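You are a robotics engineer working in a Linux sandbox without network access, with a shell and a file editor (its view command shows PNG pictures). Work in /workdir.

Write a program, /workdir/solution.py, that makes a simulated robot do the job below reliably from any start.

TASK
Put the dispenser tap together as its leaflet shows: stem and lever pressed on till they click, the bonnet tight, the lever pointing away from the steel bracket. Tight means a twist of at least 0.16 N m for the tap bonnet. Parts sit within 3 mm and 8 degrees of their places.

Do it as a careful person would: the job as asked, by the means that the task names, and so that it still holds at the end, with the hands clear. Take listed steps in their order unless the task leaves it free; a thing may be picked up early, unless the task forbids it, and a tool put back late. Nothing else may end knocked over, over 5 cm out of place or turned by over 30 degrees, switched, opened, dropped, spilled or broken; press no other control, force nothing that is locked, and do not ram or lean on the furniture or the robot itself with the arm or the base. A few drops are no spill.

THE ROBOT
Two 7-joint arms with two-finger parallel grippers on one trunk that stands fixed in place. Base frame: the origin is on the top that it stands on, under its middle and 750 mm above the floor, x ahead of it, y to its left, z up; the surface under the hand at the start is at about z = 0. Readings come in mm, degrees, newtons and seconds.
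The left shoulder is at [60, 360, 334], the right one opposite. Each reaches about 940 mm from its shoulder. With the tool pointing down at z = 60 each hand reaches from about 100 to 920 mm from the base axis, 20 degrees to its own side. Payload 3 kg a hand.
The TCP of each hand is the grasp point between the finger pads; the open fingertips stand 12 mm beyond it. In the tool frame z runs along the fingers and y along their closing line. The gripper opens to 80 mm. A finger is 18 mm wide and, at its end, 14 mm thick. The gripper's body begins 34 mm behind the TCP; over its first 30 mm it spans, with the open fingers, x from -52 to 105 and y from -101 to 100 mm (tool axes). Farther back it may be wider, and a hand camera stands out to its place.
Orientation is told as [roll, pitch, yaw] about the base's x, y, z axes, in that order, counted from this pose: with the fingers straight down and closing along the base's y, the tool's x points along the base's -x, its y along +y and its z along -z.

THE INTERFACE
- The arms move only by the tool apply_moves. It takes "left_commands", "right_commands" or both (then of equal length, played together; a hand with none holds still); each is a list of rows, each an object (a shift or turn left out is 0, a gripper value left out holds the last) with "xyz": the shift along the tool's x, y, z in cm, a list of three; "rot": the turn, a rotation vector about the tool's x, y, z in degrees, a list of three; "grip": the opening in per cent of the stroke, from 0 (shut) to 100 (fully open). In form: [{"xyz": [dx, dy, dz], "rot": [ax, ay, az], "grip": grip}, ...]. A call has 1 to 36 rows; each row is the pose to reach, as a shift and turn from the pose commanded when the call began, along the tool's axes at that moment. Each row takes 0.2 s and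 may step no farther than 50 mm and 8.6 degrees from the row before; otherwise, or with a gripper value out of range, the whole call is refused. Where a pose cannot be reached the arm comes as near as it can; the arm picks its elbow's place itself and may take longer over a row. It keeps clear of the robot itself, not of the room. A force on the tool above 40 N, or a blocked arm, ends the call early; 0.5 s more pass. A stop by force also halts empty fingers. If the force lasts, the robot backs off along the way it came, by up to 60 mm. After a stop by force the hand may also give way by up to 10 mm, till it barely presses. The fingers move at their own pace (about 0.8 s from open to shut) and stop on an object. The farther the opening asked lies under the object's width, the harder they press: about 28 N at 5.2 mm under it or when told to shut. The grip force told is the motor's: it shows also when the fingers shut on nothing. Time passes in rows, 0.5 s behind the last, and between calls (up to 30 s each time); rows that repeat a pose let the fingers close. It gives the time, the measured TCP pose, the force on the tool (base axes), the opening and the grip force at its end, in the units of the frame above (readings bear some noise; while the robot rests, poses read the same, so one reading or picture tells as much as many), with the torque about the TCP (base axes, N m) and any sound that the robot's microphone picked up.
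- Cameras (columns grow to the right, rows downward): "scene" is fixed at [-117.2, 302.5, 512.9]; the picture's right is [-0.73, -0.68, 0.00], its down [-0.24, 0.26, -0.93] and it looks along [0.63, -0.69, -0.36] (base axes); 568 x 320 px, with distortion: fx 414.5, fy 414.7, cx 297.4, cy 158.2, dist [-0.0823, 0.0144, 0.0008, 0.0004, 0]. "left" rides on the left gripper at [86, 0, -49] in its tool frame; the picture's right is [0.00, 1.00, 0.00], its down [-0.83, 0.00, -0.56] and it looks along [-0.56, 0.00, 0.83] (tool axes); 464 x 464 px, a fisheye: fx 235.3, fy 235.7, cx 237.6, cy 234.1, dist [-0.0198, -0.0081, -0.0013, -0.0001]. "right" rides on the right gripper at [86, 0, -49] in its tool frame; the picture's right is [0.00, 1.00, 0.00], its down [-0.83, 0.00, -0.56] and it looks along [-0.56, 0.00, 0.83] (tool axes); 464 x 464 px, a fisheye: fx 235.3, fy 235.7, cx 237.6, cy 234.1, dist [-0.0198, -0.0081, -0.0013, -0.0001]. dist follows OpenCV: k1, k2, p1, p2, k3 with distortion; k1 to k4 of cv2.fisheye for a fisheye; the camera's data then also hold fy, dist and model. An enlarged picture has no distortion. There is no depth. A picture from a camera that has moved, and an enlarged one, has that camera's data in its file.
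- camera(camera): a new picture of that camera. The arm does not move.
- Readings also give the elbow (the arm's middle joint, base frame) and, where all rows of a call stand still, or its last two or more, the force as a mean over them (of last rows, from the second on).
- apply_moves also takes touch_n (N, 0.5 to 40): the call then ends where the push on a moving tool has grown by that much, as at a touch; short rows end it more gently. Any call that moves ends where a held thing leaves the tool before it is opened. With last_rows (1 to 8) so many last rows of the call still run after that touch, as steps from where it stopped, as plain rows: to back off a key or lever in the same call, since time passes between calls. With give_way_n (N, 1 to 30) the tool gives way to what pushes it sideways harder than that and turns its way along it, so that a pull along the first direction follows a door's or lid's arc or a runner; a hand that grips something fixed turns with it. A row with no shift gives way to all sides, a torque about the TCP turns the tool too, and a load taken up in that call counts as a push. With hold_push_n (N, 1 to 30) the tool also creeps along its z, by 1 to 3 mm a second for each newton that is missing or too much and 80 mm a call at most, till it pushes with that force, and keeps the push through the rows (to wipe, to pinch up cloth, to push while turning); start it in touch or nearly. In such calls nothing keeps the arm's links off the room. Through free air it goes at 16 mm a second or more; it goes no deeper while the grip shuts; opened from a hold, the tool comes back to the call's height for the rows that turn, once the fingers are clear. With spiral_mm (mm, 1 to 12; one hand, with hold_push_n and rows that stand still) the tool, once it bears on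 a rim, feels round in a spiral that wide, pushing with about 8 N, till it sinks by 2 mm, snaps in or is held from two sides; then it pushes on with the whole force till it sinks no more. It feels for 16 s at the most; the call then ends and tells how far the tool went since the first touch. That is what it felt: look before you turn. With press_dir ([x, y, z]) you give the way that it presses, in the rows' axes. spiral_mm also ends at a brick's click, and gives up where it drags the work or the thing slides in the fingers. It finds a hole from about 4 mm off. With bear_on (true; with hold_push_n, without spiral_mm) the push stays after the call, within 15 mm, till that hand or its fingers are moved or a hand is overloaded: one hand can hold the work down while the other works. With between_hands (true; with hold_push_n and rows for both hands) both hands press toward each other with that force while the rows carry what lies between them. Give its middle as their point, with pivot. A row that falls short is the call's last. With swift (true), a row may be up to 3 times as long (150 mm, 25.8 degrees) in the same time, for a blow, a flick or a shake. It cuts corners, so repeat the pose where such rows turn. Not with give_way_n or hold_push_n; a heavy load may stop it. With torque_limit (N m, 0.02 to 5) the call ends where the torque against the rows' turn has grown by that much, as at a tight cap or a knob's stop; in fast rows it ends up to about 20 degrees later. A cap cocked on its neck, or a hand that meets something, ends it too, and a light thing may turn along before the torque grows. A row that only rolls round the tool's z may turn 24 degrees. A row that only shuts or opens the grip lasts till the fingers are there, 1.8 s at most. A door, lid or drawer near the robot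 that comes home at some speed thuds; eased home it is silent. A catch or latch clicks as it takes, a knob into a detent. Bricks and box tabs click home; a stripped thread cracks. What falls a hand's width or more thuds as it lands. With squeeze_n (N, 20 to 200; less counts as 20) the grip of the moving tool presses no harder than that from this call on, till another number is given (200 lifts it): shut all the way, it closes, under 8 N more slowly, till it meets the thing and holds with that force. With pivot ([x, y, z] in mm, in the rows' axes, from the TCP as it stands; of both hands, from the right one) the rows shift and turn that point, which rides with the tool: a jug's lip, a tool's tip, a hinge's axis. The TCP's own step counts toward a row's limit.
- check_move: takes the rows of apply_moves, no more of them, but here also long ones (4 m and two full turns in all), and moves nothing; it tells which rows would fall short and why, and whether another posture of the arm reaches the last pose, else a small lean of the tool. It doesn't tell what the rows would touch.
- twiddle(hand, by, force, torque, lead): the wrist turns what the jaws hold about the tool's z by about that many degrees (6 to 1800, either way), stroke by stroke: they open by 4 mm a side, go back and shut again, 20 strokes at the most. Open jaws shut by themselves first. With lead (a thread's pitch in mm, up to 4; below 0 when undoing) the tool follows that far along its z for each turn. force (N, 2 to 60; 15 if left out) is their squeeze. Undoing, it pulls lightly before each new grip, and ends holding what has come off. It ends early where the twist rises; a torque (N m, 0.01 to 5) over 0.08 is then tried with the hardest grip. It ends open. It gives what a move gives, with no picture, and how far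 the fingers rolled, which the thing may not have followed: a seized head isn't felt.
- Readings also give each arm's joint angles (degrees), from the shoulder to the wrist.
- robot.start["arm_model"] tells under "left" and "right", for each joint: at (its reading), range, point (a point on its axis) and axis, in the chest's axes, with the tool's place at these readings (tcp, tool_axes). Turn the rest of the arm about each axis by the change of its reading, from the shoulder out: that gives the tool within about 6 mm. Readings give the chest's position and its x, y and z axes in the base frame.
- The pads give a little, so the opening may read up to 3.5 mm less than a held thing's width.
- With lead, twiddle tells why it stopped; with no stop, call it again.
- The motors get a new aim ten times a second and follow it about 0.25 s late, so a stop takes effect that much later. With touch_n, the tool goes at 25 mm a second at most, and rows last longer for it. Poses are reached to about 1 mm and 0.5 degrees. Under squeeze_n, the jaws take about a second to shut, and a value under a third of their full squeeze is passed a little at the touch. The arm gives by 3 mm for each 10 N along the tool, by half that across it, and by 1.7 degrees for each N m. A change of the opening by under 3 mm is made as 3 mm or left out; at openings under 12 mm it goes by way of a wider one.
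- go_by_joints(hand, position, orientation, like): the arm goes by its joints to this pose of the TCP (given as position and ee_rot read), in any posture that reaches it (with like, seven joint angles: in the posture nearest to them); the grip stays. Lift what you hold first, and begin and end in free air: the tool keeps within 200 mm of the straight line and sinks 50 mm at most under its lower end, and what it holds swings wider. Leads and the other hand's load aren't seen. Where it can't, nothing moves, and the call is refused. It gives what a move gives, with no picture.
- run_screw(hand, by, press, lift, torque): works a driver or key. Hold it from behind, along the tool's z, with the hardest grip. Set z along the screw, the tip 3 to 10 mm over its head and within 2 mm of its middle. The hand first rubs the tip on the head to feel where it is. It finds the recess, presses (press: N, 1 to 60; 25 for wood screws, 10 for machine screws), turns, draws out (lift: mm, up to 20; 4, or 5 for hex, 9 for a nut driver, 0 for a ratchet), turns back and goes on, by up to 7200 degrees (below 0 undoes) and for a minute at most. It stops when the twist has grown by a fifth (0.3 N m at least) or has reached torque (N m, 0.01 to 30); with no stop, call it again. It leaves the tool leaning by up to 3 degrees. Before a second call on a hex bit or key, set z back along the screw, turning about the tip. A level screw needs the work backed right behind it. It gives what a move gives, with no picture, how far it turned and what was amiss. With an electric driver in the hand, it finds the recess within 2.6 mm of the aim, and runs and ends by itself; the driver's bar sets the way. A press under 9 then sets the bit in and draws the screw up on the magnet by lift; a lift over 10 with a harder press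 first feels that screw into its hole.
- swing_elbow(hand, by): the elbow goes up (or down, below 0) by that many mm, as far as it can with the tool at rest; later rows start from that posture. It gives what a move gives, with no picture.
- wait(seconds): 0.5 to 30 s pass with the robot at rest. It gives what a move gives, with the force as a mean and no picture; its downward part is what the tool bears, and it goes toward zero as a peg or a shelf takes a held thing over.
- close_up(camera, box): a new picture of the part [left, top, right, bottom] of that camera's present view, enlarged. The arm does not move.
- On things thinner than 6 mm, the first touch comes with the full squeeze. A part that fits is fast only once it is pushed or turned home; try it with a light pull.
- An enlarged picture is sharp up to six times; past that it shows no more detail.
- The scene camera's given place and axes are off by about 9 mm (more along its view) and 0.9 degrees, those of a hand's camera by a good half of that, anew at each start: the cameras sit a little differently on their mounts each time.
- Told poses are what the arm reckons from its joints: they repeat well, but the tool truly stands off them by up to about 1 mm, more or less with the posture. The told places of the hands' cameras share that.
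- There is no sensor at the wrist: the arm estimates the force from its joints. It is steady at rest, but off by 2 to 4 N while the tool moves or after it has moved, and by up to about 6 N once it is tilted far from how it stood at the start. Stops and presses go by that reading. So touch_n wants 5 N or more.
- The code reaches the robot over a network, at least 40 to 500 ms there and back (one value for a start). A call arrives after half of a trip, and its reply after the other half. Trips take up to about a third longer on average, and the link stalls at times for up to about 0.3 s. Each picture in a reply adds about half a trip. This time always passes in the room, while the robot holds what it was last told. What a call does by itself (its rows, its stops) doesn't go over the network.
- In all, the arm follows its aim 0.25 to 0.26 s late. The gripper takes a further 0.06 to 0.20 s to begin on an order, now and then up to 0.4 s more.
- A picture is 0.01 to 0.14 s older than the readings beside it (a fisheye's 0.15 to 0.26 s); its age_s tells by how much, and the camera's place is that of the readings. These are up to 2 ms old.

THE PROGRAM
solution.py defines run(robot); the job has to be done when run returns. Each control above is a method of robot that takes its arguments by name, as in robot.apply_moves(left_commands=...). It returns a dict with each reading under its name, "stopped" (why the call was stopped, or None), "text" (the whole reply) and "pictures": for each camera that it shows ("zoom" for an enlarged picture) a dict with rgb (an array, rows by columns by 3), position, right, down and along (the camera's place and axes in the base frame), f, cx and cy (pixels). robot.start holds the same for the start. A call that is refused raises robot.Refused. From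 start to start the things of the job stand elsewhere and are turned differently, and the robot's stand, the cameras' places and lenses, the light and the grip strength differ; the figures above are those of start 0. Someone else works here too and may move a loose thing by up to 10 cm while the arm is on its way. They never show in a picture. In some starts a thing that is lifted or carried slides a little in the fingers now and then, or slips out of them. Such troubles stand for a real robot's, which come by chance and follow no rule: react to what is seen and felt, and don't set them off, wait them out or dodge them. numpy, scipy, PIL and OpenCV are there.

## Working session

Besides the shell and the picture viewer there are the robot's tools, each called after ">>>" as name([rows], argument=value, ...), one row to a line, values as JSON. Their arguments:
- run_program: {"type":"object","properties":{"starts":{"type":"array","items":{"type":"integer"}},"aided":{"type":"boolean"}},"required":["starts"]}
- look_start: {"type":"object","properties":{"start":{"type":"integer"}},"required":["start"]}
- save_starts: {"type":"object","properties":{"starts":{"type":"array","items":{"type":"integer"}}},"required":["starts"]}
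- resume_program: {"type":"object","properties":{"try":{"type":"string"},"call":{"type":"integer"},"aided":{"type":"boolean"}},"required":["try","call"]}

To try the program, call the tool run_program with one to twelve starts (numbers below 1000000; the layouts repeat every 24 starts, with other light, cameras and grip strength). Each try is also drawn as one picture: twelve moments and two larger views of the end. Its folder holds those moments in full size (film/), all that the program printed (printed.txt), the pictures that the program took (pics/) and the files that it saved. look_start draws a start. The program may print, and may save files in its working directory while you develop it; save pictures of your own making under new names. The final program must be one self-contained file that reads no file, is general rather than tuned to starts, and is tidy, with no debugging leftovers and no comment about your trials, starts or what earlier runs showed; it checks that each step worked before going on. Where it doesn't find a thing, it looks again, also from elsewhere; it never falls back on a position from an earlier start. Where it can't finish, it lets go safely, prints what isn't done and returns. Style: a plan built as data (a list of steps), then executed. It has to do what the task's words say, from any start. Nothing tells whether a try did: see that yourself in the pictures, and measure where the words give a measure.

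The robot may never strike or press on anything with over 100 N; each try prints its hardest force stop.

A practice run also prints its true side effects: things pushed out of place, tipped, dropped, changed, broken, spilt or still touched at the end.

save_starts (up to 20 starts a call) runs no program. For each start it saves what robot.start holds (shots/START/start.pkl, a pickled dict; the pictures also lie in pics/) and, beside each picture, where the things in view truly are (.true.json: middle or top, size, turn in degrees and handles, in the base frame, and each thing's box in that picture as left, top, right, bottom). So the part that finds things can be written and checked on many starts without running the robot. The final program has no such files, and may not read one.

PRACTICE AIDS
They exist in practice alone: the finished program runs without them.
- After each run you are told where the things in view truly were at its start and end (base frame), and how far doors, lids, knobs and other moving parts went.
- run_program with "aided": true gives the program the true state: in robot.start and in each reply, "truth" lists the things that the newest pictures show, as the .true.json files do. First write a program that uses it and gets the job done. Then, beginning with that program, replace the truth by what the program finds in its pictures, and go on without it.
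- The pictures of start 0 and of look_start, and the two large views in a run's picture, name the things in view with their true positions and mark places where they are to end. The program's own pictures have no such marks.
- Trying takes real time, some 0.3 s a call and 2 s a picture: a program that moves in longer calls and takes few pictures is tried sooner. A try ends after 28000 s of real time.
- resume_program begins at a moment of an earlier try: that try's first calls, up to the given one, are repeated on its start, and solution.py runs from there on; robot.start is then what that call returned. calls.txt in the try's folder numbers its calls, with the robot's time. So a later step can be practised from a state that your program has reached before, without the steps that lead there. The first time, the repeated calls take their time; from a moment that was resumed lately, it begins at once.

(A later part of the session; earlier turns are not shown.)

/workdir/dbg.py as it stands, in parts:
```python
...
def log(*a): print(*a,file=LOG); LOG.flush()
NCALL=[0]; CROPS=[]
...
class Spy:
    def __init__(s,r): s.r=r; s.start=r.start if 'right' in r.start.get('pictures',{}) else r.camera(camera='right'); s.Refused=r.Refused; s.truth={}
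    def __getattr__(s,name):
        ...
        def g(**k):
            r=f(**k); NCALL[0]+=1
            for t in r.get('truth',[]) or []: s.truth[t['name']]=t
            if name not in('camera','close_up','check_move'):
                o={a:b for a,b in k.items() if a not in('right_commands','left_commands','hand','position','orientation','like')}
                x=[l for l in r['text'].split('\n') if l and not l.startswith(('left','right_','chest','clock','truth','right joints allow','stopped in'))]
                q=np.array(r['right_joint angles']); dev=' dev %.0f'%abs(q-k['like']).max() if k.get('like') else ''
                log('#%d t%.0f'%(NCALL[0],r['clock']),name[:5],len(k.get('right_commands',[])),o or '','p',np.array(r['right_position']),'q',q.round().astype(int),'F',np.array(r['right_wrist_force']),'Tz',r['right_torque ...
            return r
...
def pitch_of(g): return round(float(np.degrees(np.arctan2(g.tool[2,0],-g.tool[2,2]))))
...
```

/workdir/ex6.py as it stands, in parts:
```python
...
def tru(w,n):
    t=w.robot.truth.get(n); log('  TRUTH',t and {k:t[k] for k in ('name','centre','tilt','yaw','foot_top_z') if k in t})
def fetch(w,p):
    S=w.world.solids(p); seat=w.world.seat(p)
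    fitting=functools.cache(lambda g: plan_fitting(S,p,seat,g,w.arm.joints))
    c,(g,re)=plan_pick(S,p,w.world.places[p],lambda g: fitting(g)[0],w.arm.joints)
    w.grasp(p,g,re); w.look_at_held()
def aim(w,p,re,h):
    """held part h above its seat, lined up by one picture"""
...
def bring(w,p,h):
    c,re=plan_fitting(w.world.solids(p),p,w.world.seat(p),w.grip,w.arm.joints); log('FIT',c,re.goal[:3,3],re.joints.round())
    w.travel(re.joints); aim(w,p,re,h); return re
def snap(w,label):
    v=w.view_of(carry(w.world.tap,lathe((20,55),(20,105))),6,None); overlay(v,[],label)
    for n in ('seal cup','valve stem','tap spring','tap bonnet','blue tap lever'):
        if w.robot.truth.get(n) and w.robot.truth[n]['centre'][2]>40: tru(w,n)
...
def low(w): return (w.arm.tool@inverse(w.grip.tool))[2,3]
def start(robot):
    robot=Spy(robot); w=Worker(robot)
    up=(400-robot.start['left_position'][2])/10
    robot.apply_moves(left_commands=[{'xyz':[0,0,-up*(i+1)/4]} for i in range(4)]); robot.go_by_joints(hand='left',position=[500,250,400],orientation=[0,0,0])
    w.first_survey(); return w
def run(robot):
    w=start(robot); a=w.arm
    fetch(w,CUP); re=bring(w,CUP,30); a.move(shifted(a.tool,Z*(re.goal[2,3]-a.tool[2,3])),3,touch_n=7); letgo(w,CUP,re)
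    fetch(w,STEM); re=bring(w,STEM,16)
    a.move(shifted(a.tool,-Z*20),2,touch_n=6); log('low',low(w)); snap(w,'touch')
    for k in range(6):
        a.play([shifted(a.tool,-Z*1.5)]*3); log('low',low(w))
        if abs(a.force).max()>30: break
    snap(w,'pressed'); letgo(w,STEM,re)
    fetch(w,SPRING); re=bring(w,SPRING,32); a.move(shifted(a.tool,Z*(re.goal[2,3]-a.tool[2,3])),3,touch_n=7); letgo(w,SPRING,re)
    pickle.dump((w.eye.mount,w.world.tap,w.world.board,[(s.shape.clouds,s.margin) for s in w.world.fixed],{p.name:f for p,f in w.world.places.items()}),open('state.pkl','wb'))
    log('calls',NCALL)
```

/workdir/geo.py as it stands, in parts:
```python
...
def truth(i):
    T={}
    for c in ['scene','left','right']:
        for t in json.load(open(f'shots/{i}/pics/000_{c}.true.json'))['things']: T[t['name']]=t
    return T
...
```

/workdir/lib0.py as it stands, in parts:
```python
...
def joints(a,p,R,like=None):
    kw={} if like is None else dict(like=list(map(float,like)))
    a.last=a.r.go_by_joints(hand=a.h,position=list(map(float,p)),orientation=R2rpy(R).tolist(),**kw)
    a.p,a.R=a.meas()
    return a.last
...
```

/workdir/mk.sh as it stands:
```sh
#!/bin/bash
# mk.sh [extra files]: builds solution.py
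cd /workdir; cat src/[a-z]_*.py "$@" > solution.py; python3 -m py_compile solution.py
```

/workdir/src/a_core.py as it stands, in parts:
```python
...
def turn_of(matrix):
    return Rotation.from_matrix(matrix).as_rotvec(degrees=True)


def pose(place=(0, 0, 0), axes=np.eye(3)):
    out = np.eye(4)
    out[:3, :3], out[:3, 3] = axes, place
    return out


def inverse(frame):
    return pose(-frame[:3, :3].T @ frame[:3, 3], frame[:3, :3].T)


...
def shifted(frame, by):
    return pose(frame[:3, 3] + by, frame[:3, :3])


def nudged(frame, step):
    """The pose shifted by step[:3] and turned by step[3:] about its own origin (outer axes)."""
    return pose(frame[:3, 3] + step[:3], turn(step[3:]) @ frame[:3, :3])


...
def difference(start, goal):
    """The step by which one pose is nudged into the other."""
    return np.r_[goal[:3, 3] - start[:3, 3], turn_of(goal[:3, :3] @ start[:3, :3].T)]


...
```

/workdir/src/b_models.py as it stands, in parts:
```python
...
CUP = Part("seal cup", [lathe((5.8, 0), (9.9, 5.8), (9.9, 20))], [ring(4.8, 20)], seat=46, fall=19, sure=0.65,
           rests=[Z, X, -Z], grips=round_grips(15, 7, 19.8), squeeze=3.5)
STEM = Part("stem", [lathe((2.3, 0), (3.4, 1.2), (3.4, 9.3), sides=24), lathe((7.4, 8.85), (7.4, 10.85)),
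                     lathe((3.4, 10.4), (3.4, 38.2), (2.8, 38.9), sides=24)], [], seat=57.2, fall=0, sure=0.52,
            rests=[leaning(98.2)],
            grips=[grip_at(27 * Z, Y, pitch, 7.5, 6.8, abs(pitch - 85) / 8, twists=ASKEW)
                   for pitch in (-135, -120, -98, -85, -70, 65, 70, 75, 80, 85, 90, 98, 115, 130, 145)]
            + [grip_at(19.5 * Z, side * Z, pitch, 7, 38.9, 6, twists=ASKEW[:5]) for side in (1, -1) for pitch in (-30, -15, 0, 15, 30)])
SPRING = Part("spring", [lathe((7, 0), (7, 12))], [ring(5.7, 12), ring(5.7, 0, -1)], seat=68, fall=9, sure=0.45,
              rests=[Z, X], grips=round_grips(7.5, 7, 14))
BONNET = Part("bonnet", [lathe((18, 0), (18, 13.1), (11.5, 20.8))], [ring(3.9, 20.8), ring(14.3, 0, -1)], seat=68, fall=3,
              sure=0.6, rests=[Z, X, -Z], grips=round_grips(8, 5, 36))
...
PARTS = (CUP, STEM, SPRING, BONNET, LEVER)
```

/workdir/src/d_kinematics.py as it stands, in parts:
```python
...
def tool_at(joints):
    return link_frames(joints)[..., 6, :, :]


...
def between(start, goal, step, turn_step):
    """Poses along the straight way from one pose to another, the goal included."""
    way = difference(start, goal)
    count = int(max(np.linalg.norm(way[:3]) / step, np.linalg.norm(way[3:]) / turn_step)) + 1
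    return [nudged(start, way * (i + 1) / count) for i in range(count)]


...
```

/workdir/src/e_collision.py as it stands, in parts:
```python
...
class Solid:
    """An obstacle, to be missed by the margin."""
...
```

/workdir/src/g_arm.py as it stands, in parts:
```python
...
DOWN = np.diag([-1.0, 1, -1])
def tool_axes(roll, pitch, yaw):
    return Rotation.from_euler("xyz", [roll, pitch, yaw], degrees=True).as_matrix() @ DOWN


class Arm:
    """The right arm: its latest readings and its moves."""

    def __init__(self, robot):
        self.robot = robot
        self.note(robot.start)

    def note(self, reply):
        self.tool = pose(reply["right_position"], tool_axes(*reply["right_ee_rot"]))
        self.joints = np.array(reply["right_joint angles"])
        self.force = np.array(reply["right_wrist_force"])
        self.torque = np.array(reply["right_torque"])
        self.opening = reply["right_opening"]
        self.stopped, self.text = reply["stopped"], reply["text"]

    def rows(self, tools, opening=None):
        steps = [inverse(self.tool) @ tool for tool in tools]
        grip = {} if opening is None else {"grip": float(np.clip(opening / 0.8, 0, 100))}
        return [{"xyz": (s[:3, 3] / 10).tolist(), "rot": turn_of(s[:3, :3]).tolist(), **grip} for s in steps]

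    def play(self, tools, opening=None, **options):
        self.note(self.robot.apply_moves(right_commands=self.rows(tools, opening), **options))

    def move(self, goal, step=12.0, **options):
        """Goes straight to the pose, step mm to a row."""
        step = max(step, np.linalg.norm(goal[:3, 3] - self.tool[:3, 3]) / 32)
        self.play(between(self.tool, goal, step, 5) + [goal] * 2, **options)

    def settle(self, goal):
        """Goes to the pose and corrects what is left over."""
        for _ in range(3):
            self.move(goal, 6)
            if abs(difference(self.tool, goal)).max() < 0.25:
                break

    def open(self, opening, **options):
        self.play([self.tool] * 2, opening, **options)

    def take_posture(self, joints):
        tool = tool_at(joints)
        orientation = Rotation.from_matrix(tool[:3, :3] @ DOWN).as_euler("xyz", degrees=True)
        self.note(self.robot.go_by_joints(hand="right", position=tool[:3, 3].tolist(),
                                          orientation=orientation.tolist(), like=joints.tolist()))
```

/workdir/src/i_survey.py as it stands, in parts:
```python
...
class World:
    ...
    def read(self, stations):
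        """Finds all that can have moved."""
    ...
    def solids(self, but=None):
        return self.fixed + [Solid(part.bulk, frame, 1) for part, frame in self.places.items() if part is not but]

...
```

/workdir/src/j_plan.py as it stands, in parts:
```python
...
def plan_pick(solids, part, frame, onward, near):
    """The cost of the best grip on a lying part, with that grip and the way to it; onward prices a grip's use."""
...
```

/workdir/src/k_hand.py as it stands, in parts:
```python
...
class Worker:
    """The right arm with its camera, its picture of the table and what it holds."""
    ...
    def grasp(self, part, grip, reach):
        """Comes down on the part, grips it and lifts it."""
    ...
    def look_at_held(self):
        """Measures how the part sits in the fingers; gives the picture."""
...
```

```bash
cd /workdir; cat dev.py ov.py | head -120; ls runs; ls runs/014_start16 | head -50; cut -c1-260 runs/014_start16/log.txt | tail -32; python3 -c "
import json;d=json.load(open('shots/16/pics/000_scene.true.json'));print(json.dumps(d)[:3500])"
```

```text
import sys,glob,pickle,json
for _f in sorted(glob.glob('/workdir/src/[a-z]_*.py')): exec(compile(open(_f).read(),_f,'exec'))
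from PIL import Image
from geo import sheet, truth
np.set_printoptions(suppress=True,linewidth=170,precision=2)
def camT(p): return pose(p['position'],Rotation.from_matrix(np.stack([p['right'],p['down'],p['along']],1)).as_matrix())
def draw(view,edges,frame,col=(0,255,0),im=None,s=1):
    if im is None:
        im=view.rgb.astype(np.float32); im=(255*np.clip(im/np.percentile(im,99.5),0,1)**0.7).astype(np.uint8)
        im=cv2.resize(im,None,fx=s,fy=s,interpolation=cv2.INTER_CUBIC)
    P=edges.seen(view,frame)[0]
    for u in view.project(carry(frame,P)):
        u=(u+0.5)*s-0.5
        cv2.circle(im,(int(round(u[0]*16)),int(round(u[1]*16))),10,col,-1,cv2.LINE_AA,4)
    return im
NOM=pose([86,0,-49],Rotation.from_matrix([[0,-0.82645,-0.563],[1,0,0],[0,-0.563,0.82645]]).as_matrix())
def loadrun(r):
    o=pickle.load(open(r+'/out.pkl','rb')); x=np.load(r+'/calib.npy')
    dl=np.mean([p['position']-p['tcp'][0]-p['tcp'][1]@[86,0,-49] for p in o],0)
    V={}
    for p in o:
        v=View(p,shifted(camT(p),-dl)@pose(x[3:6],turn(x[:3]))); v.pic=p
        V[p['tag']+('F' if 'model' in p else '')]=v
    return V
def loadsurvey(r,mount=None):
    o,tr=pickle.load(open(r+'/out.pkl','rb')); V={}
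    for p in o: V.setdefault(p['tag'],[]).append(View(p,p['tool'],p['op'],MOUNT if mount is None else mount))
    return V
_LF=[(637,-391,-89),(607,-359,-80),(568,-400,-83),(624,-409,-86),(599,-202,-88),(607,-305,-90),(617,-472,-98),(608,-225,-100),(645,-400,-89),(635,-456,-92),(581,-241,-82),(623,-368,-85),(636,-307,-91),(596,-290,-94),(610,-320,-90),(629,-257,-88),(616,-295,-87),(621,-243,-89),(601,-229,-88),(567,-390,-91),(604,-220,-100),(594,-285,-84),(577,-336,-86),(542,-268,-86)]
TN={'seal cup':'seal cup','stem':'valve stem','spring':'tap spring','bonnet':'tap bonnet','lever':'blue tap lever'}
def tr(i):
    i%=24; T=truth(i); o={k:np.array(T[v]['centre']) for k,v in TN.items()}
    b={6:(387,-628,-82),11:(248,-503,-65)}.get(i) or (*T['tap parts board']['centre'][:2],T['tap parts board']['yaw'])
    m=T['mill parts board']['centre'] if 'mill parts board' in T else np.array(T['mill spindle']['centre'])+(-55,80,0); o['tap']=np.array([m[0]-9.4,m[1]-300,0]); o['wall']=m[1]-635; o['board']=np.array(b); o['leaflet']=np.array(_LF[i])
    return o
SUR=sorted(glob.glob('/workdir/runs/01[23]_start*'),key=lambda r:int(r.split('start')[1]))
def stations(i,mount=None):
    V=loadsurvey(SUR[i],pickle.load(open('/workdir/v/mounts.pkl','rb'))[i] if mount is None else mount)
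    return [Station(V[f'wide{k}'][0],V[f'tile{k}']) for k in range(3)],V
def crop(v,model,f,p,h=45,s=3):
    u=v.project(p); im=draw(v,model,f,s=s); u=(u*s).astype(int); im=np.pad(im,((400,400),(400,400),(0,0)))
    return im[u[1]+400-s*h:u[1]+400+s*h,u[0]+400-s*h:u[0]+400+s*h]
def loadworld(i):
    W=pickle.load(open(f'/workdir/v/world{i}.pkl','rb')); w=World(); w.tap,w.board=W[:2]; w.fixed=[Solid(c,margin=m) for c,m in W[2]]
    w.places={p:W[3][p.name] for p in PARTS if p.name in W[3]}; return w
def pitch_of(g): return round(float(np.degrees(np.arctan2(g.tool[2,0],-g.tool[2,2]))))
def topdraw(w,tools=(),s=0.8,title=''):
    im=np.full((int(480*s),int(480*s),3),235,np.uint8); ty=w.tap[1,3]
    px=lambda P: np.c_[(ty+120-P[:,1])*s,(580-P[:,0])*s].astype(np.int32)
    def poly(c,col,fill=True):
        h=cv2.convexHull(px(c)); cv2.fillConvexPoly(im,h,col,cv2.LINE_AA) if fill else cv2.polylines(im,[h],True,col,1,cv2.LINE_AA)
    for so in w.fixed[1:]:
        for c in so.shape.clouds: g=int(200-min(c[:,2].max(),100)); poly(c,(g,g,g))
    for p,col in zip(PARTS,((230,90,20),(0,0,0),(0,160,0),(255,255,120),(30,80,230))):
        if p in w.places:
            for c in p.bulk: poly(carry(w.places[p],c),col)
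    for T,op in tools:
        for c in PALM: poly(carry(T,c),(255,0,0),False)
        for sd in (1,-1): poly(carry(T,(FINGER[0]+Y*op/2)*(1,sd,1)),(255,0,255),False)
    cv2.putText(im,str(title),(3,16),0,0.6,(200,0,0),2); return im
import sys,glob,cv2,numpy as np
from geo import sheet
r=sorted(glob.glob('runs/%03d_start%s'%(int(sys.argv[1]),sys.argv[2])))[0]
fs=sorted(glob.glob(r+'/o*.jpg'))
if len(sys.argv)>3 and sys.argv[3]!='all':
    ids=[k for a in sys.argv[3].split(',') for k in (range(int(a.split('-')[0]),int(a.split('-')[1])+1) if '-' in a else [int(a)])]
    fs=[fs[k] for k in ids if k<len(fs)]
sc=float(sys.argv[4]) if len(sys.argv)>4 else 0.6
sheet([cv2.imread(f)[...,::-1] for f in fs],'v/m1.png',min(len(fs),int(1900/464/sc)),scale=sc,gain=False)
002_start1
004_start0
005_start0
006_start0
007_start6
007_start8
007_start9
008_start8
008_start9
009_start1
009_start11
009_start16
009_start3
010_start1
012_start24
012_start25
012_start26
012_start27
012_start28
012_start29
012_start30
012_start31
012_start32
012_start33
012_start34
012_start35
013_start36
013_start37
013_start38
013_start39
013_start40
013_start41
013_start42
013_start43
013_start44
013_start45
013_start46
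013_start47
014_start16
calls.txt
film
film.png
log.txt
o000.jpg
o000.pkl
o001.jpg
o001.pkl
o002.jpg
o002.pkl
o003.jpg
o003.pkl
o004.jpg
o004.pkl
o005.jpg
o005.pkl
o006.jpg
o006.pkl
o007.jpg
o007.pkl
o008.jpg
o008.pkl
o009.jpg
o009.pkl
o010.jpg
o010.pkl
o011.jpg
o011.pkl
o012.jpg
o012.pkl
o013.jpg
o013.pkl
o014.jpg
o014.pkl
o015.jpg
o015.pkl
o016.jpg
o016.pkl
o017.jpg
o017.pkl
o018.jpg
o018.pkl
o019.jpg
o019.pkl
o020.jpg
o020.pkl
o021.jpg
o021.pkl
o022.jpg
o022.pkl
  o19 look spring mid [ 447.7 -448.5    3.8] tilt 8.2 az -49 yaw -9.5 sup 0.77
#125 t177 apply 3  p [ 447.3 -446.7   30.2] q [  26   27  -41  157  -39  -13 -105] F [-1.4  0.2  1.4] Tz 0.1 op 23.7 0.1   right joints allow a turn about the tool's z of: [340.0, -150.0]
#126 t179 apply 3  p [ 445.9 -447.7   30.1] q [  25   27  -40  157  -40  -14 -106] F [-0.2  0.8 -0.2] Tz -0.04 op 23.7 0.0   right joints allow a turn about the tool's z of: [340.0, -150.0]
#127 t180 apply 3  p [ 446.7 -447.4   30.2] q [  25   27  -40  157  -40  -14 -106] F [-0.9  0.3 -0.3] Tz -0.01 op 23.7 0.1   right joints allow a turn about the tool's z of: [340.0, -150.0]
#128 t182 apply 9 {'touch_n': 7} p [ 446.2 -446.9   13.5] q [  26   32  -40  156  -38  -17 -105] F [-1.5  1.1  0.5] Tz -0.02 op 23.7 0.0  stopped in row 9 (right hand): the force on the tool changed by as much as was asked; the commanded pose now lies on the r
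#129 t184 apply 2  p [ 446.2 -446.9   13.5] q [  26   32  -40  156  -38  -17 -105] F [-1.5  1.1  0.6] Tz -0.02 op 12.7 31.4   right joints allow a turn about the tool's z of: [330.0, -140.0]
#130 t187 apply 10  p [ 446.4 -447.5   56.6] q [  28   20  -44  159  -41   -9 -107] F [-2.1  0.6 -1.9] Tz -0.13 op 12.7 32.1   right joints allow a turn about the tool's z of: [330.0, -130.0]
  o20 held spring mid [ 446.1 -447.4   44. ] tilt 9.7 az -55 yaw -10.0 sup 0.86 point [-3.   0.2 10.7] moved [-3.1  0.2  2.1] [ 0.8 -1.4  0.9]
FIT 0.6462470813892212 [ 339.6 -214.9   86.3] [126.  21. -95. 153.  27.  59. -20.]
#132 t190 go_by 0  p [ 399.6 -409.7   62.1] q [ 69  21 -64 160 -11  20 -67] F [ 0.4  1.1 -1.2] Tz -0.04 op 12.7 32.2  dev 1  
#133 t192 go_by 0  p [ 306.3 -313.4   84.3] q [108  21 -82 162  15  49 -24] F [0.1 0.6 2.3] Tz -0.27 op 12.7 32.5  dev 1  
#134 t194 go_by 0  p [ 339.5 -215.   131.7] q [126  22 -95 153  27  59 -21] F [-0.7 -0.8  0. ] Tz -0.23 op 12.7 31.7  dev 1  
#135 t195 apply 5  p [ 339.9 -214.7  117.1] q [120  20 -89 153  27  56 -20] F [-0.7  1.2  2.3] Tz -0.07 op 12.7 32.0   right joints allow a turn about the tool's z of: [150.0, -200.0]
#136 t197 apply 3  p [ 339.2 -214.9  117.1] q [120  20 -89 154  27  56 -20] F [0.  1.2 2.4] Tz -0.15 op 12.7 31.0   right joints allow a turn about the tool's z of: [150.0, -200.0]
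#137 t198 apply 3  p [ 339.3 -214.9  117. ] q [119  20 -88 153  27  56 -20] F [0.2 1.  1.9] Tz -0.16 op 12.7 31.8   right joints allow a turn about the tool's z of: [150.0, -250.0]
  o21 held spring mid [ 335.5 -216.4  108.3] tilt 10.5 az -159 yaw -120.3 sup 0.91 point [0.9 0.1 8.4] moved [ 3.8 -0.1 -2.3] [  0.6 -10.9   0.7]
  o22 tap [ 1.   0.1  1.3  0.  -0.  -0.4] 0.66
#139 t200 apply 5  p [ 344.5 -213.   114.3] q [100  24 -72 145  26  68 -21] F [-2.9  0.4  0.4] Tz -0.14 op 12.7 31.4   right joints allow a turn about the tool's z of: [160.0, -200.0]
#140 t202 apply 3  p [ 344.5 -212.9  114.2] q [100  25 -71 144  26  69 -21] F [-2.2  1.1  0.5] Tz -0.09 op 12.7 31.9   right joints allow a turn about the tool's z of: [160.0, -200.0]
#141 t203 apply 3  p [ 343.5 -213.5  114.4] q [100  24 -72 145  26  68 -21] F [-1.8  1.9  0.4] Tz -0.08 op 12.7 31.7   right joints allow a turn about the tool's z of: [160.0, -200.0]
  o23 held spring mid [ 338.3 -215.5  106.5] tilt 0.4 az -137 yaw -120.9 sup 0.87 point [0.8 0.1 8.5] moved [-0. -0.  0.] [ 0.  -0.2 -0.1]
  o24 tap [-0.1 -0.2  0.2 -0.  -0.   0.1] 0.7
#143 t205 apply 3  p [ 344.6 -212.9  113. ] q [100  25 -71 144  26  69 -21] F [-1.9  1.5  1.2] Tz -0.06 op 12.7 32.3   right joints allow a turn about the tool's z of: [160.0, -200.0]
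#144 t206 apply 3  p [ 343.6 -213.5  114.5] q [100  24 -71 144  26  69 -21] F [-2.2  2.7  0.1] Tz 0.0 op 12.7 31.7   right joints allow a turn about the tool's z of: [160.0, -200.0]
#145 t208 apply 3  p [ 343.5 -213.5  114.5] q [100  24 -72 145  26  68 -21] F [-1.9  2.6  0.3] Tz 0.06 op 12.7 32.3   right joints allow a turn about the tool's z of: [160.0, -200.0]
#146 t209 apply 12 {'touch_n': 7} p [ 343.8 -213.1  109.5] q [ 99  25 -70 145  26  68 -21] F [-1.1  1.   1.8] Tz -0.12 op 12.7 31.6  stopped in row 4 (right hand): the force on the tool changed by as much as was asked; the commanded pose now lies on the row's 
#147 t211 apply 2  p [ 343.8 -213.2  109.6] q [ 99  25 -70 145  26  68 -21] F [-1.1  1.   1.7] Tz -0.13 op 23.9 0.0   right joints allow a turn about the tool's z of: [160.0, -200.0]
#148 t213 apply 8  p [ 344.  -212.8  144.6] q [109  18 -82 145  20  71 -16] F [-1.5  1.  -2.4] Tz -0.26 op 23.9 0.2   right joints allow a turn about the tool's z of: [160.0, -200.0]
  TRUTH {'name': 'seal cup', 'centre': [338.0, -215.0, 56.0], 'tilt': 0, 'yaw': 40.0, 'foot_top_z': [46.0, 66.0]}
  TRUTH {'name': 'valve stem', 'centre': [338.0, -215.0, 77.0], 'tilt': 0, 'yaw': -68.0, 'foot_top_z': [57.0, 96.0]}
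  TRUTH {'name': 'tap spring', 'centre': [339.0, -215.0, 74.0], 'tilt': 0, 'yaw': 60.0, 'foot_top_z': [68.0, 80.0]}
calls [149]
{"time_s": 0.0, "things": [{"name": "seal cup", "centre": [279.0, -174.0, 10.0], "size": [20.0, 20.0, 20.0], "yaw": 60.0, "tilt": 0, "foot_top_z": [0.0, 20.0], "box": [238, 254, 248, 267]}, {"name": "tap spring", "centre": [449.0, -449.0, 6.0], "size": [14.0, 14.0, 12.0], "yaw": 170.0, "tilt": 0, "foot_top_z": [0.0, 12.0]}, {"name": "valve stem", "centre": [401.0, -292.0, 6.0], "size": [15.0, 15.0, 39.0], "yaw": -19.0, "tilt": 98, "foot_top_z": [-5.0, 18.0]}, {"name": "tap bonnet", "centre": [209.0, -291.0, 24.0], "size": [36.0, 36.0, 20.0], "yaw": -17.0, "tilt": 0, "foot_top_z": [14.0, 35.0], "box": [297, 236, 315, 251]}, {"name": "blue tap lever", "centre": [442.0, -391.0, 6.0], "size": [22.0, 49.0, 18.0], "yaw": -46.0, "tilt": 22, "foot_top_z": [-12.0, 23.0], "box": [241, 211, 261, 221]}, {"name": "mill spindle", "centre": [403.0, 5.0, 68.0], "size": [16.0, 16.0, 128.0], "yaw": -90.0, "tilt": 0, "foot_top_z": [4.0, 132.0], "box": [114, 213, 128, 279]}, {"name": "dispenser tap leaflet", "centre": [616.0, -295.0, 133.0], "size": [420.0, 193.0, 265.0], "yaw": -87.0, "tilt": 0, "foot_top_z": [0.0, 265.0], "box": [82, 111, 254, 253]}, {"name": "spring collar", "centre": [403.0, 59.0, 18.0], "size": [22.0, 22.0, 9.0], "yaw": -90.0, "tilt": 0, "foot_top_z": [14.0, 23.0], "box": [87, 281, 102, 292]}, {"name": "domed nut", "centre": [346.0, 2.0, 23.0], "size": [24.0, 24.0, 17.0], "yaw": -90.0, "tilt": 0, "foot_top_z": [14.0, 31.0], "box": [136, 274, 152, 287]}, {"name": "tap parts board", "centre": [254.0, -356.0, 13.0], "size": [165.0, 120.0, 26.0], "yaw": -82.0, "tilt": 0, "foot_top_z": [0.0, 26.0], "box": [263, 219, 326, 258]}, {"name": "mill spring",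 "centre": [403.0, 113.0, 20.0], "size": [15.0, 15.0, 12.0], "yaw": -90.0, "tilt": 0, "foot_top_z": [14.0, 26.0], "box": [58, 293, 68, 304]}, {"name": "thumb nut", "centre": [346.0, 56.0, 21.0], "size": [22.0, 22.0, 14.0], "yaw": -90.0, "tilt": 0, "foot_top_z": [14.0, 28.0], "box": [108, 287, 123, 301]}, {"name": "thumb nut", "centre": [346.0, 109.0, 21.0], "size": [22.0, 22.0, 14.0], "yaw": -90.0, "tilt": 0, "foot_top_z": [14.0, 28.0], "box": [76, 300, 92, 316]}, {"name": "grind ring", "centre": [406.0, 167.0, 21.0], "size": [34.0, 34.0, 14.0], "yaw": -90.0, "tilt": 0, "foot_top_z": [14.0, 28.0], "box": [13, 301, 40, 324]}, {"name": "mill parts board", "centre": [348.0, 85.0, 11.0], "size": [215.0, 170.0, 21.0], "yaw": -90.0, "tilt": 0, "foot_top_z": [0.0, 21.0], "box": [0, 264, 189, 331]}, {"name": "crank knob", "centre": [290.0, 30.0, 29.0], "size": [28.0, 28.0, 30.0], "yaw": -90.0, "tilt": 0, "foot_top_z": [14.0, 44.0], "box": [141, 282, 160, 306]}]}
```

View /workdir/start0/pics/000_scene.png

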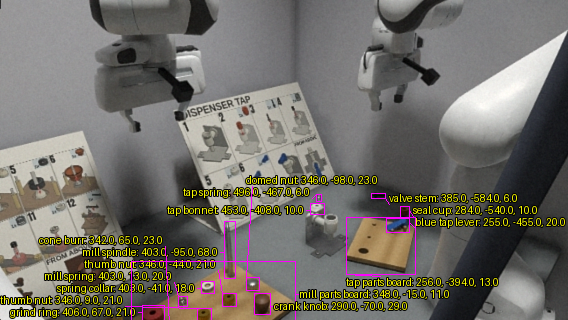

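```bash
cd /workdir; python3 - <<'E'
import re
s=open('src/g_arm.py').read()
a=s.index('class Arm:')
s=s[:a]+'''class Arm:
    """The right arm: its latest readings, the pose that it was last told and its moves."""

    def __init__(self, robot):
        self.robot = robot
        self.note(robot.start)

    def note(self, reply, aim=None):
        self.tool = pose(reply["right_position"], tool_axes(*reply["right_ee_rot"]))
        self.joints = np.array(reply["right_joint angles"])
        self.force = np.array(reply["right_wrist_force"])
        self.torque = np.array(reply["right_torque"])
        self.opening = reply["right_opening"]
        self.stopped, self.text = reply["stopped"], reply["text"]
        self.aim = self.tool if aim is None or self.stopped else aim

    def play(self, tools, opening=None, **options):
        steps = [inverse(self.aim) @ tool for tool in tools]
        grip = {} if opening is None else {"grip": float(np.clip(opening / 0.8, 0, 100))}
        rows = [{"xyz": (s[:3, 3] / 10).tolist(), "rot": turn_of(s[:3, :3]).tolist(), **grip} for s in steps]
        self.note(self.robot.apply_moves(right_commands=rows, **options), None if "hold_push_n" in options else tools[-1])

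    def move(self, goal, step=12.0, **options):
        """Goes straight to the pose, step mm to a row."""
        step = max(step, np.linalg.norm(goal[:3, 3] - self.aim[:3, 3]) / 32)
        self.play(between(self.aim, goal, step, 5) + [goal] * 2, **options)

    def shift(self, by, step=6.0, **options):
        self.move(shifted(self.aim, by), step, **options)

    def settle(self, goal):
        """Goes to the pose and corrects what is left over."""
        self.move(nudged(self.aim, difference(self.tool, goal)), 6)
        for _ in range(3):
            left = difference(self.tool, goal)
            if abs(left).max() < 0.3:
                break
            self.move(nudged(self.aim, 0.6 * left))

    def open(self, opening, **options):
        self.play([self.aim] * 2, opening, **options)

    def take_posture(self, joints):
        tool = tool_at(joints)
        orientation = Rotation.from_matrix(tool[:3, :3] @ DOWN).as_euler("xyz", degrees=True)
        self.note(self.robot.go_by_joints(hand="right", position=tool[:3, 3].tolist(),
                                          orientation=orientation.tolist(), like=joints.tolist()), tool)
'''
open('src/g_arm.py','w').write(s)
s=open('ex6.py').read()
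s=s[:s.index('def run(robot)')]
open('exl.py','w').write(s+'''
def resume(robot,path,seated):
    robot=Spy(robot); w=Worker(robot); m,w.world.tap,w.world.board,fx,pl=pickle.load(open(path,'rb')); w.eye.mount=m
    w.world.fixed=[Solid(c,margin=k) for c,k in fx]; w.world.places={p:pl[p.name] for p in PARTS if p.name in pl}; w.world.seated=list(seated); return w
def save(w,name='state.pkl'):
    pickle.dump((w.eye.mount,w.world.tap,w.world.board,[(s.shape.clouds,s.margin) for s in w.world.fixed],{p.name:f for p,f in w.world.places.items()}),open(name,'wb'))
    pickle.dump(None if w.part is None else (w.part.name,w.grip.point,w.grip.tool,w.grip.width),open('grip'+name,'wb')); log('calls',NCALL)
def scene(w,label):
    r=w.robot; p=r.start['pictures'].get('scene') or SC.setdefault('p',None) or r.camera(camera='scene')['pictures']['scene']; SC['p']=p
    v=(w.world.tap[:3,3]+Z*70-p['position'])@np.c_[p['right'],p['down'],p['along']]; u=v[:2]/v[2]; u=u*(1-0.08*u@u)*p['f']+(p['cx'],p['cy'])
    z=r.close_up(camera='scene',box=[int(u[0]-44),int(u[1]-38),int(u[0]+44),int(u[1]+38)])['pictures']['zoom']
    n=len(CROPS); CROPS.append(n); im=z['rgb'].copy(); cv2.putText(im,'%d %s'%(n,label),(4,18),0,0.6,(255,255,0),1); cv2.imwrite('o%03d.jpg'%n,cv2.resize(im,(464,int(464*im.shape[0]/im.shape[1])))[...,::-1])
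    pickle.dump(dict(pic=z,tool=w.arm.tool,op=w.arm.opening,truth=dict(r.truth)),open('o%03d.pkl'%n,'wb'))
    for n in ('seal cup','valve stem','tap spring','tap bonnet','blue tap lever'):
        if w.robot.truth.get(n) and w.robot.truth[n]['centre'][2]>78: tru(w,n)
SC={}
''')
open('ex7.py','w').write('''
def run(robot):
    w=resume(robot,'/workdir/runs/014_start16/state.pkl',[CUP,STEM,SPRING]); a=w.arm
    scene(w,'before')
    BONNET.grips=[g for g in BONNET.grips if pitch_of(g)==0]
    p=BONNET; S=[s for s in w.world.solids(p)]
    c,(g,re)=plan_pick(S,p,w.world.places[p],lambda g: 0,a.joints)
    w.grasp(p,g,re); w.look_at_held()
    re=bring(w,BONNET,34); scene(w,'hover'); save(w)
    a.shift(-Z*40,2,touch_n=5); log('low',low(w)); snap(w,'touch'); scene(w,'touch')
    for k in range(4):
        a.shift(-Z*1.5); log('low',low(w))
        if abs(a.force).max()>12: break
    scene(w,'pressed'); save(w,'state2.pkl')
''')
E
./mk.sh dbg.py exl.py ex7.py; cat runs/014_start16/calls.txt | tail -3 | cut -c1-200
```

```text
147 210.7 s apply_moves
148 213.0 s apply_moves
149 213.2 s close_up
```

>>> resume_program(try="014_start16", call=149, aided=true)

```text
start 16: the program crashed; ended at 214 s after 1 calls; force stops 0; side effects: none; picture: runs/015_start16/film.png
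truly, at the start (base frame, mm): seal cup middle [279.0, -174.0, 10.0], turned 60.0 degrees; tap spring middle [449.0, -449.0, 6.0], turned 170.0 degrees; valve stem middle [401.0, -292.0, 6.0], turned -19.0 degrees; tap bonnet middle [209.0, -291.0, 24.0], turned -17.0 degrees; blue tap lever middle [442.0, -391.0, 6.0], turned -46.0 degrees; mill spindle middle [403.0, 5.0, 68.0], turned -90.0 degrees; dispenser tap leaflet middle [616.0, -295.0, 133.0], turned -87.0 degrees; spring collar middle [403.0, 59.0, 18.0], turned -90.0 degrees; domed nut middle [346.0, 2.0, 23.0], turned -90.0 degrees; tap parts board middle [254.0, -356.0, 13.0], turned -82.0 degrees; mill spring middle [403.0, 113.0, 20.0], turned -90.0 degrees; thumb nut middle [346.0, 56.0, 21.0], turned -90.0 degrees; thumb nut middle [346.0, 109.0, 21.0], turned -90.0 degrees; grind ring middle [406.0, 167.0, 21.0], turned -90.0 degrees; mill parts board middle [348.0, 85.0, 11.0], turned -90.0 degrees; crank knob middle [290.0, 30.0, 29.0], turned -90.0 degrees
truly, at the end (base frame, mm): seal cup middle [338.0, -215.0, 56.0], turned 40.0 degrees; tap spring middle [339.0, -215.0, 74.0], turned 60.0 degrees; valve stem middle [338.0, -215.0, 77.0], turned -68.0 degrees; tap bonnet middle [209.0, -291.0, 24.0], turned -17.0 degrees; blue tap lever middle [442.0, -391.0, 6.0], turned -46.0 degrees; tap parts board middle [254.0, -356.0, 13.0], turned -82.0 degrees; mill spindle middle [403.0, 5.0, 68.0], turned -90.0 degrees; domed nut middle [346.0, 2.0, 23.0], turned -90.0 degrees; crank knob middle [290.0, 30.0, 29.0], turned -90.0 degrees; dispenser tap leaflet middle [616.0, -295.0, 133.0], turned -87.0 degrees; thumb nut middle [346.0, 56.0, 21.0], turned -90.0 degrees; spring collar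 middle [403.0, 59.0, 18.0], turned -90.0 degrees; mill parts board middle [348.0, 85.0, 11.0], turned -90.0 degrees; thumb nut middle [346.0, 109.0, 21.0], turned -90.0 degrees; mill spring middle [403.0, 113.0, 20.0], turned -90.0 degrees; hand mill leaflet middle [642.0, 330.0, 133.0], turned -90.0 degrees
Traceback (most recent call last):
  File "solution.py", line 1502, in run
    w=resume(robot,'/workdir/runs/014_start16/state.pkl',[CUP,STEM,SPRING]); a=w.arm
  File "solution.py", line 1486, in resume
    robot=Spy(robot); w=Worker(robot); m,w.world.tap,w.world.board,fx,pl=pickle.load(open(path,'rb')); w.eye.mount=m
                        ~~~~~~^^^^^^^
  File "solution.py", line 1276, in __init__
    self.robot, self.arm, self.world = robot, Arm(robot), World()
                                              ~~~^^^^^^^
  File "solution.py", line 661, in __init__
    self.note(robot.start)
    ~~~~~~~~~^^^^^^^^^^^^^
  File "solution.py", line 664, in note
    self.tool = pose(reply["right_position"], tool_axes(*reply["right_ee_rot"]))
                     ~~~~~^^^^^^^^^^^^^^^^^^
KeyError: 'right_position'
```

```bash
cd /workdir; python3 - <<'E'
s=open('dbg.py').read()
s=s.replace("else r.camera(camera='right');","else {**r.wait(seconds=0.5),'pictures':r.camera(camera='right')['pictures']};")
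open('dbg.py','w').write(s)
E
./mk.sh dbg.py exl.py ex7.py
```

```text
(no output)
```

>>> resume_program(try="014_start16", call=149, aided=true)

```text
start 16: the program crashed; ended at 216 s after 4 calls; force stops 0; side effects: none; picture: runs/016_start16/film.png
truly, at the start (base frame, mm): seal cup middle [279.0, -174.0, 10.0], turned 60.0 degrees; tap spring middle [449.0, -449.0, 6.0], turned 170.0 degrees; valve stem middle [401.0, -292.0, 6.0], turned -19.0 degrees; tap bonnet middle [209.0, -291.0, 24.0], turned -17.0 degrees; blue tap lever middle [442.0, -391.0, 6.0], turned -46.0 degrees; mill spindle middle [403.0, 5.0, 68.0], turned -90.0 degrees; dispenser tap leaflet middle [616.0, -295.0, 133.0], turned -87.0 degrees; spring collar middle [403.0, 59.0, 18.0], turned -90.0 degrees; domed nut middle [346.0, 2.0, 23.0], turned -90.0 degrees; tap parts board middle [254.0, -356.0, 13.0], turned -82.0 degrees; mill spring middle [403.0, 113.0, 20.0], turned -90.0 degrees; thumb nut middle [346.0, 56.0, 21.0], turned -90.0 degrees; thumb nut middle [346.0, 109.0, 21.0], turned -90.0 degrees; grind ring middle [406.0, 167.0, 21.0], turned -90.0 degrees; mill parts board middle [348.0, 85.0, 11.0], turned -90.0 degrees; crank knob middle [290.0, 30.0, 29.0], turned -90.0 degrees
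truly, at the end (base frame, mm): seal cup middle [338.0, -215.0, 56.0], turned 40.0 degrees; tap spring middle [339.0, -215.0, 74.0], turned 60.0 degrees; valve stem middle [338.0, -215.0, 77.0], turned -68.0 degrees; tap bonnet middle [209.0, -291.0, 24.0], turned -17.0 degrees; blue tap lever middle [442.0, -391.0, 6.0], turned -46.0 degrees; tap parts board middle [254.0, -356.0, 13.0], turned -82.0 degrees; mill spindle middle [403.0, 5.0, 68.0], turned -90.0 degrees; domed nut middle [346.0, 2.0, 23.0], turned -90.0 degrees; crank knob middle [290.0, 30.0, 29.0], turned -90.0 degrees; dispenser tap leaflet middle [616.0, -295.0, 133.0], turned -87.0 degrees; thumb nut middle [346.0, 56.0, 21.0], turned -90.0 degrees; spring collar middle [403.0, 59.0, 18.0], turned -90.0 degrees; mill parts board middle [348.0, 85.0, 11.0], turned -90.0 degrees; thumb nut middle [346.0, 109.0, 21.0], turned -90.0 degrees; mill spring middle [403.0, 113.0, 20.0], turned -90.0 degrees; hand mill leaflet middle [642.0, 330.0, 133.0], turned -90.0 degrees
Traceback (most recent call last):
  File "solution.py", line 1506, in run
    c,(g,re)=plan_pick(S,p,w.world.places[p],lambda g: 0,a.joints)
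      ^^^^^^
TypeError: cannot unpack non-iterable NoneType object
```

```bash
cd /workdir; cat > ex7.py <<'E'

def run(robot):
    w=resume(robot,'/workdir/runs/014_start16/state.pkl',[CUP,STEM,SPRING]); a=w.arm
    scene(w,'before')
    fetch(w,BONNET)
    re=bring(w,BONNET,34); scene(w,'hover'); save(w)
    a.shift(-Z*40,2,touch_n=5); log('low',low(w)); snap(w,'touch'); scene(w,'touch')
    for k in range(4):
        a.shift(-Z*1.5); log('low',low(w))
        if abs(a.force).max()>12: break
    scene(w,'pressed'); save(w,'state2.pkl')
E
./mk.sh dbg.py exl.py ex7.py
```

```text
(no output)
```

>>> resume_program(try="014_start16", call=149, aided=true)

```text
start 16: the program ran to its end; ended at 281 s after 47 calls; force stops 0; side effects: tap bonnet is still touched; picture: runs/017_start16/film.png
truly, at the start (base frame, mm): seal cup middle [279.0, -174.0, 10.0], turned 60.0 degrees; tap spring middle [449.0, -449.0, 6.0], turned 170.0 degrees; valve stem middle [401.0, -292.0, 6.0], turned -19.0 degrees; tap bonnet middle [209.0, -291.0, 24.0], turned -17.0 degrees; blue tap lever middle [442.0, -391.0, 6.0], turned -46.0 degrees; mill spindle middle [403.0, 5.0, 68.0], turned -90.0 degrees; dispenser tap leaflet middle [616.0, -295.0, 133.0], turned -87.0 degrees; spring collar middle [403.0, 59.0, 18.0], turned -90.0 degrees; domed nut middle [346.0, 2.0, 23.0], turned -90.0 degrees; tap parts board middle [254.0, -356.0, 13.0], turned -82.0 degrees; mill spring middle [403.0, 113.0, 20.0], turned -90.0 degrees; thumb nut middle [346.0, 56.0, 21.0], turned -90.0 degrees; thumb nut middle [346.0, 109.0, 21.0], turned -90.0 degrees; grind ring middle [406.0, 167.0, 21.0], turned -90.0 degrees; mill parts board middle [348.0, 85.0, 11.0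], turned -90.0 degrees; crank knob middle [290.0, 30.0, 29.0], turned -90.0 degrees
truly, at the end (base frame, mm): tap spring middle [339.0, -215.0, 74.0], turned 60.0 degrees; valve stem middle [338.0, -215.0, 77.0], turned -68.0 degrees; tap bonnet middle [338.0, -215.0, 78.0], turned -52.0 degrees; blue tap lever middle [442.0, -391.0, 6.0], turned -46.0 degrees; tap parts board middle [254.0, -356.0, 13.0], turned -82.0 degrees; domed nut middle [346.0, 2.0, 23.0], turned -90.0 degrees; mill spindle middle [403.0, 5.0, 68.0], turned -90.0 degrees; crank knob middle [290.0, 30.0, 29.0], turned -90.0 degrees; thumb nut middle [346.0, 56.0, 21.0], turned -90.0 degrees; dispenser tap leaflet middle [616.0, -295.0, 133.0], turned -87.0 degrees; spring collar middle [403.0, 59.0, 18.0], turned -90.0 degrees; mill parts board middle [348.0, 85.0, 11.0], turned -90.0 degrees; thumb nut middle [346.0, 109.0, 21.0], turned -90.0 degrees; mill spring middle [403.0, 113.0, 20.0], turned -90.0 degrees; mill crank middle [288.0, 131.0, 25.0], turned -90.0 degrees; hand mill leaflet middle [642.0, 330.0, 133.0], turned -90.0 degrees
```

```bash
cd /workdir; sed -i "s/and not l.startswith(('left',/and not l.strip().startswith(('left',/" dbg.py; cut -c1-200 runs/017_start16/log.txt | sed 's/right joints allow.*//'; python3 ov.py 17 16 all 0.8
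```

```text
GRASP bonnet point [0. 0. 8.] w 36 pitch 15 lean 15 goal [ 209.5 -290.4   26.8] open 46.0 q [  24.   14.   24.  161.  146.  -23. -174.]
#3 t220 apply 2  p [ 344.  -212.9  144.7] q [109  18 -82 145  20  71 -16] F [-1.4  1.  -2.3] Tz -0.26 op 45.8 0.0   
#4 t222 go_by 0  p [ 370.2 -144.   113.7] q [ 93  16 -64 145  44  58 -47] F [-1.2 -0.2 -0.7] Tz -0.24 op 45.8 0.0  dev 4  
#5 t224 go_by 0  p [ 415.2 -105.3  121.6] q [ 67   9 -37 146  62  41 -74] F [-1.   0.7 -1.8] Tz -0.05 op 45.8 0.0  dev 3  
#6 t226 go_by 0  p [ 410.3 -169.6   98.6] q [ 81  10 -53 152  50  33 -68] F [-1.7  0.1  0.2] Tz -0.04 op 45.8 0.1  dev 4  
#7 t227 go_by 0  p [ 430.8 -101.   127.3] q [  64    7  -24  149   84   15 -104] F [-0.3  0.  -1.3] Tz -0.05 op 45.8 0.0  dev 3  
#8 t229 go_by 0  p [395.  -77.1 155.2] q [  52    4   -1  146  120   -2 -142] F [ 0.5 -1.2 -0.7] Tz 0.2 op 45.8 0.1  dev 1  
#9 t231 go_by 0  p [ 286.8 -270.7   91.7] q [  22   12   24  157  135  -25 -161] F [-1.7  0.7  0.1] Tz 0.07 op 45.8 0.2  dev 4  
#10 t232 go_by 0  p [ 209.8 -290.5   71.7] q [  18   15   31  162  143  -23 -169] F [-1.1  1.   0. ] Tz 0.0 op 45.8 0.1  dev 7  
  o1 look bonnet mid [ 208.8 -291.3   24.4] tilt 0.4 az -72 yaw -9.3 sup 0.97
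#12 t234 apply 3  p [ 208.9 -289.9   72.7] q [  18   14   31  162  143  -23 -170] F [-1.5 -0.3 -1.2] Tz -0.08 op 45.8 0.0   
#13 t236 apply 5  p [ 209.2 -290.3   47.6] q [  26   19   25  163  134  -19 -158] F [-1.4  0.8  1.3] Tz 0.0 op 45.8 0.1   
  o2 look bonnet mid [ 209.  -291.4   24.5] tilt 0.3 az -91 yaw -10.6 sup 0.96
#15 t237 apply 3  p [ 209.1 -290.4   44.8] q [  28   20   24  163  133  -19 -157] F [-2.2  0.9  2.1] Tz -0.02 op 45.8 0.0   
#16 t239 apply 3  p [ 209.7 -289.9   45.7] q [  27   20   24  163  133  -19 -157] F [-2.   0.2  1.3] Tz -0.12 op 45.8 0.1   
#17 t241 apply 9 {'touch_n': 7} p [ 209.6 -289.8   27.9] q [  36   23   18  163  127  -15 -148] F [-3.   0.   4.5] Tz -0.11 op 46.0 0.1   
#18 t243 apply 2  p [ 209.6 -289.6   27.9] q [  35   23   18  163  127  -16 -149] F [-3.1  3.3  7. ] Tz -0.01 op 35.1 32.8   
#19 t245 apply 10  p [ 209.8 -290.4   72.1] q [  19   15   30  162  143  -24 -170] F [-0.9  1.3 -2.1] Tz -0.16 op 35.1 32.0   
  o3 held bonnet mid [ 209.2 -292.5   68.7] tilt 0.5 az 24 yaw -10.8 sup 0.91 point [0.5 0.  6.2] moved [ 0.3 -0.1  0.1] [-0.1  0.5  0.1]
FIT 2.1333117679706195 [ 340.3 -213.9   82.2] [ 137.   29. -100.  160.   36.   48.  -38.]
#21 t249 go_by 0  p [ 364.8 -257.9  123. ] q [  45    7    3  161  103  -24 -129] F [-1.4  0.3 -2.1] Tz -0.01 op 35.1 32.0  dev 6  
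#22 t251 go_by 0  p [ 460.7 -214.5  134.9] q [  63    8  -26  151   92   -8 -108] F [-2.3 -1.8 -3.2] Tz 0.01 op 35.1 32.4  dev 3  
#23 t252 go_by 0  p [ 451.2 -214.2   98.6] q [ 83  16 -47 153  76   5 -84] F [ 0.7  0.3 -0.7] Tz 0.01 op 35.1 32.3  dev 4  
#24 t254 go_by 0  p [ 447.  -219.   116.8] q [110  25 -76 155  60  19 -60] F [-0.1  1.1 -1.9] Tz -0.13 op 35.1 31.7  dev 3  
#25 t256 go_by 0  p [ 340.2 -214.4  126.9] q [137  29 -99 159  36  49 -38] F [ 0.5  0.7 -0.1] Tz -0.17 op 35.1 31.8  dev 1  
#26 t257 apply 4  p [ 340.3 -212.8  116.6] q [134  28 -96 160  37  46 -38] F [-2.3  0.7 -0.4] Tz 0.04 op 35.1 32.6   
#27 t259 apply 3  p [ 340.3 -214.4  116.6] q [134  27 -96 160  37  46 -38] F [-2.8  1.4 -0.1] Tz 0.05 op 35.1 31.8   
#28 t260 apply 3  p [ 340.1 -214.4  115.5] q [133  27 -95 160  36  46 -38] F [-1.7  0.8  0.1] Tz -0.03 op 35.1 32.0   
#29 t261 apply 3  p [ 340.5 -213.3  116. ] q [133  28 -95 159  36  46 -38] F [-1.1  0.6  0.3] Tz -0.16 op 35.1 32.2   
  o4 held bonnet mid [ 339.  -214.7  112.5] tilt 0.2 az 78 yaw -45.0 sup 0.93 point [ 0.5 -0.   6.2] moved [-0.  -0.   0.1] [-0.  -0.   0.1]
  o5 tap [ 0.4  0.1  0.   0.  -0.   0.1] 0.67
#31 t263 apply 3  p [ 340.4 -213.5  116. ] q [134  27 -96 160  37  46 -38] F [-1.1  0.8 -0.4] Tz -0.09 op 35.1 31.8   
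#32 t265 apply 3  p [ 341.  -213.8  116.5] q [134  27 -96 159  36  46 -38] F [-1.5  1.5 -0.3] Tz -0.12 op 35.1 32.4   
#33 t266 apply 3  p [ 340.9 -213.8  116.5] q [134  27 -96 160  36  46 -38] F [-1.5  1.  -0.4] Tz -0.17 op 35.1 32.4   
  o6 held bonnet mid [ 339.4 -215.2  112.9] tilt 0.1 az -141 yaw -44.9 sup 0.93 point [ 0.4 -0.   6.3] moved [-0.1  0.   0.1] [-0.  -0.1  0.1]
  o7 tap [-0.  0.  0.  0. -0.  0.] 0.68
#35 t268 apply 3  p [ 340.  -214.7  116.6] q [134  28 -96 160  36  46 -38] F [-0.7  1.7 -0.3] Tz -0.14 op 35.1 31.8   
#36 t270 apply 3  p [ 340.3 -213.   116.5] q [134  27 -96 160  36  46 -38] F [-0.7  1.5 -0.8] Tz -0.1 op 35.1 31.6   
#37 t271 apply 3  p [ 340.9 -213.8  116.3] q [134  27 -96 160  36  46 -38] F [-0.9  1.7 -0.7] Tz -0.07 op 35.1 32.0   
#38 t272 apply 3  p [ 341.  -213.8  116.2] q [133  27 -95 159  36  46 -38] F [-1.   2.  -0.4] Tz -0.07 op 35.1 31.7   
  TRUTH {'name': 'tap bonnet', 'centre': [339.0, -215.0, 112.0], 'tilt': 1, 'yaw': -52.0, 'foot_top_z': [102.0, 123.0]}
calls [39]
#40 t277 apply 23 {'touch_n': 5} p [ 340.4 -213.8   81.8] q [118  24 -79 159  38  39 -38] F [-1.9  0.5  1.3] Tz -0.05 op 35.1 32.4  stopped in row 19 : the force on the tool changed by as much as was 
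low 67.8195644138977
  TRUTH {'name': 'seal cup', 'centre': [338.0, -215.0, 56.0], 'tilt': 0, 'yaw': 40.0, 'foot_top_z': [46.0, 66.0]}
  TRUTH {'name': 'valve stem', 'centre': [338.0, -215.0, 77.0], 'tilt': 0, 'yaw': -68.0, 'foot_top_z': [57.0, 96.0]}
  TRUTH {'name': 'tap spring', 'centre': [339.0, -215.0, 74.0], 'tilt': 0, 'yaw': 60.0, 'foot_top_z': [68.0, 80.0]}
  TRUTH {'name': 'tap bonnet', 'centre': [338.0, -215.0, 78.0], 'tilt': 0, 'yaw': -52.0, 'foot_top_z': [68.0, 88.0]}
#43 t279 apply 3  p [ 340.4 -213.8   81.8] q [118  24 -79 159  38  40 -38] F [-3.1  0.1  5.9] Tz -0.05 op 35.1 32.3   
low 67.8195644138977
#44 t280 apply 3  p [ 340.4 -213.8   81.8] q [118  24 -79 159  38  40 -38] F [-6.1 -1.  14.8] Tz -0.05 op 35.1 31.8   
low 67.82335960664561
calls [45]
```

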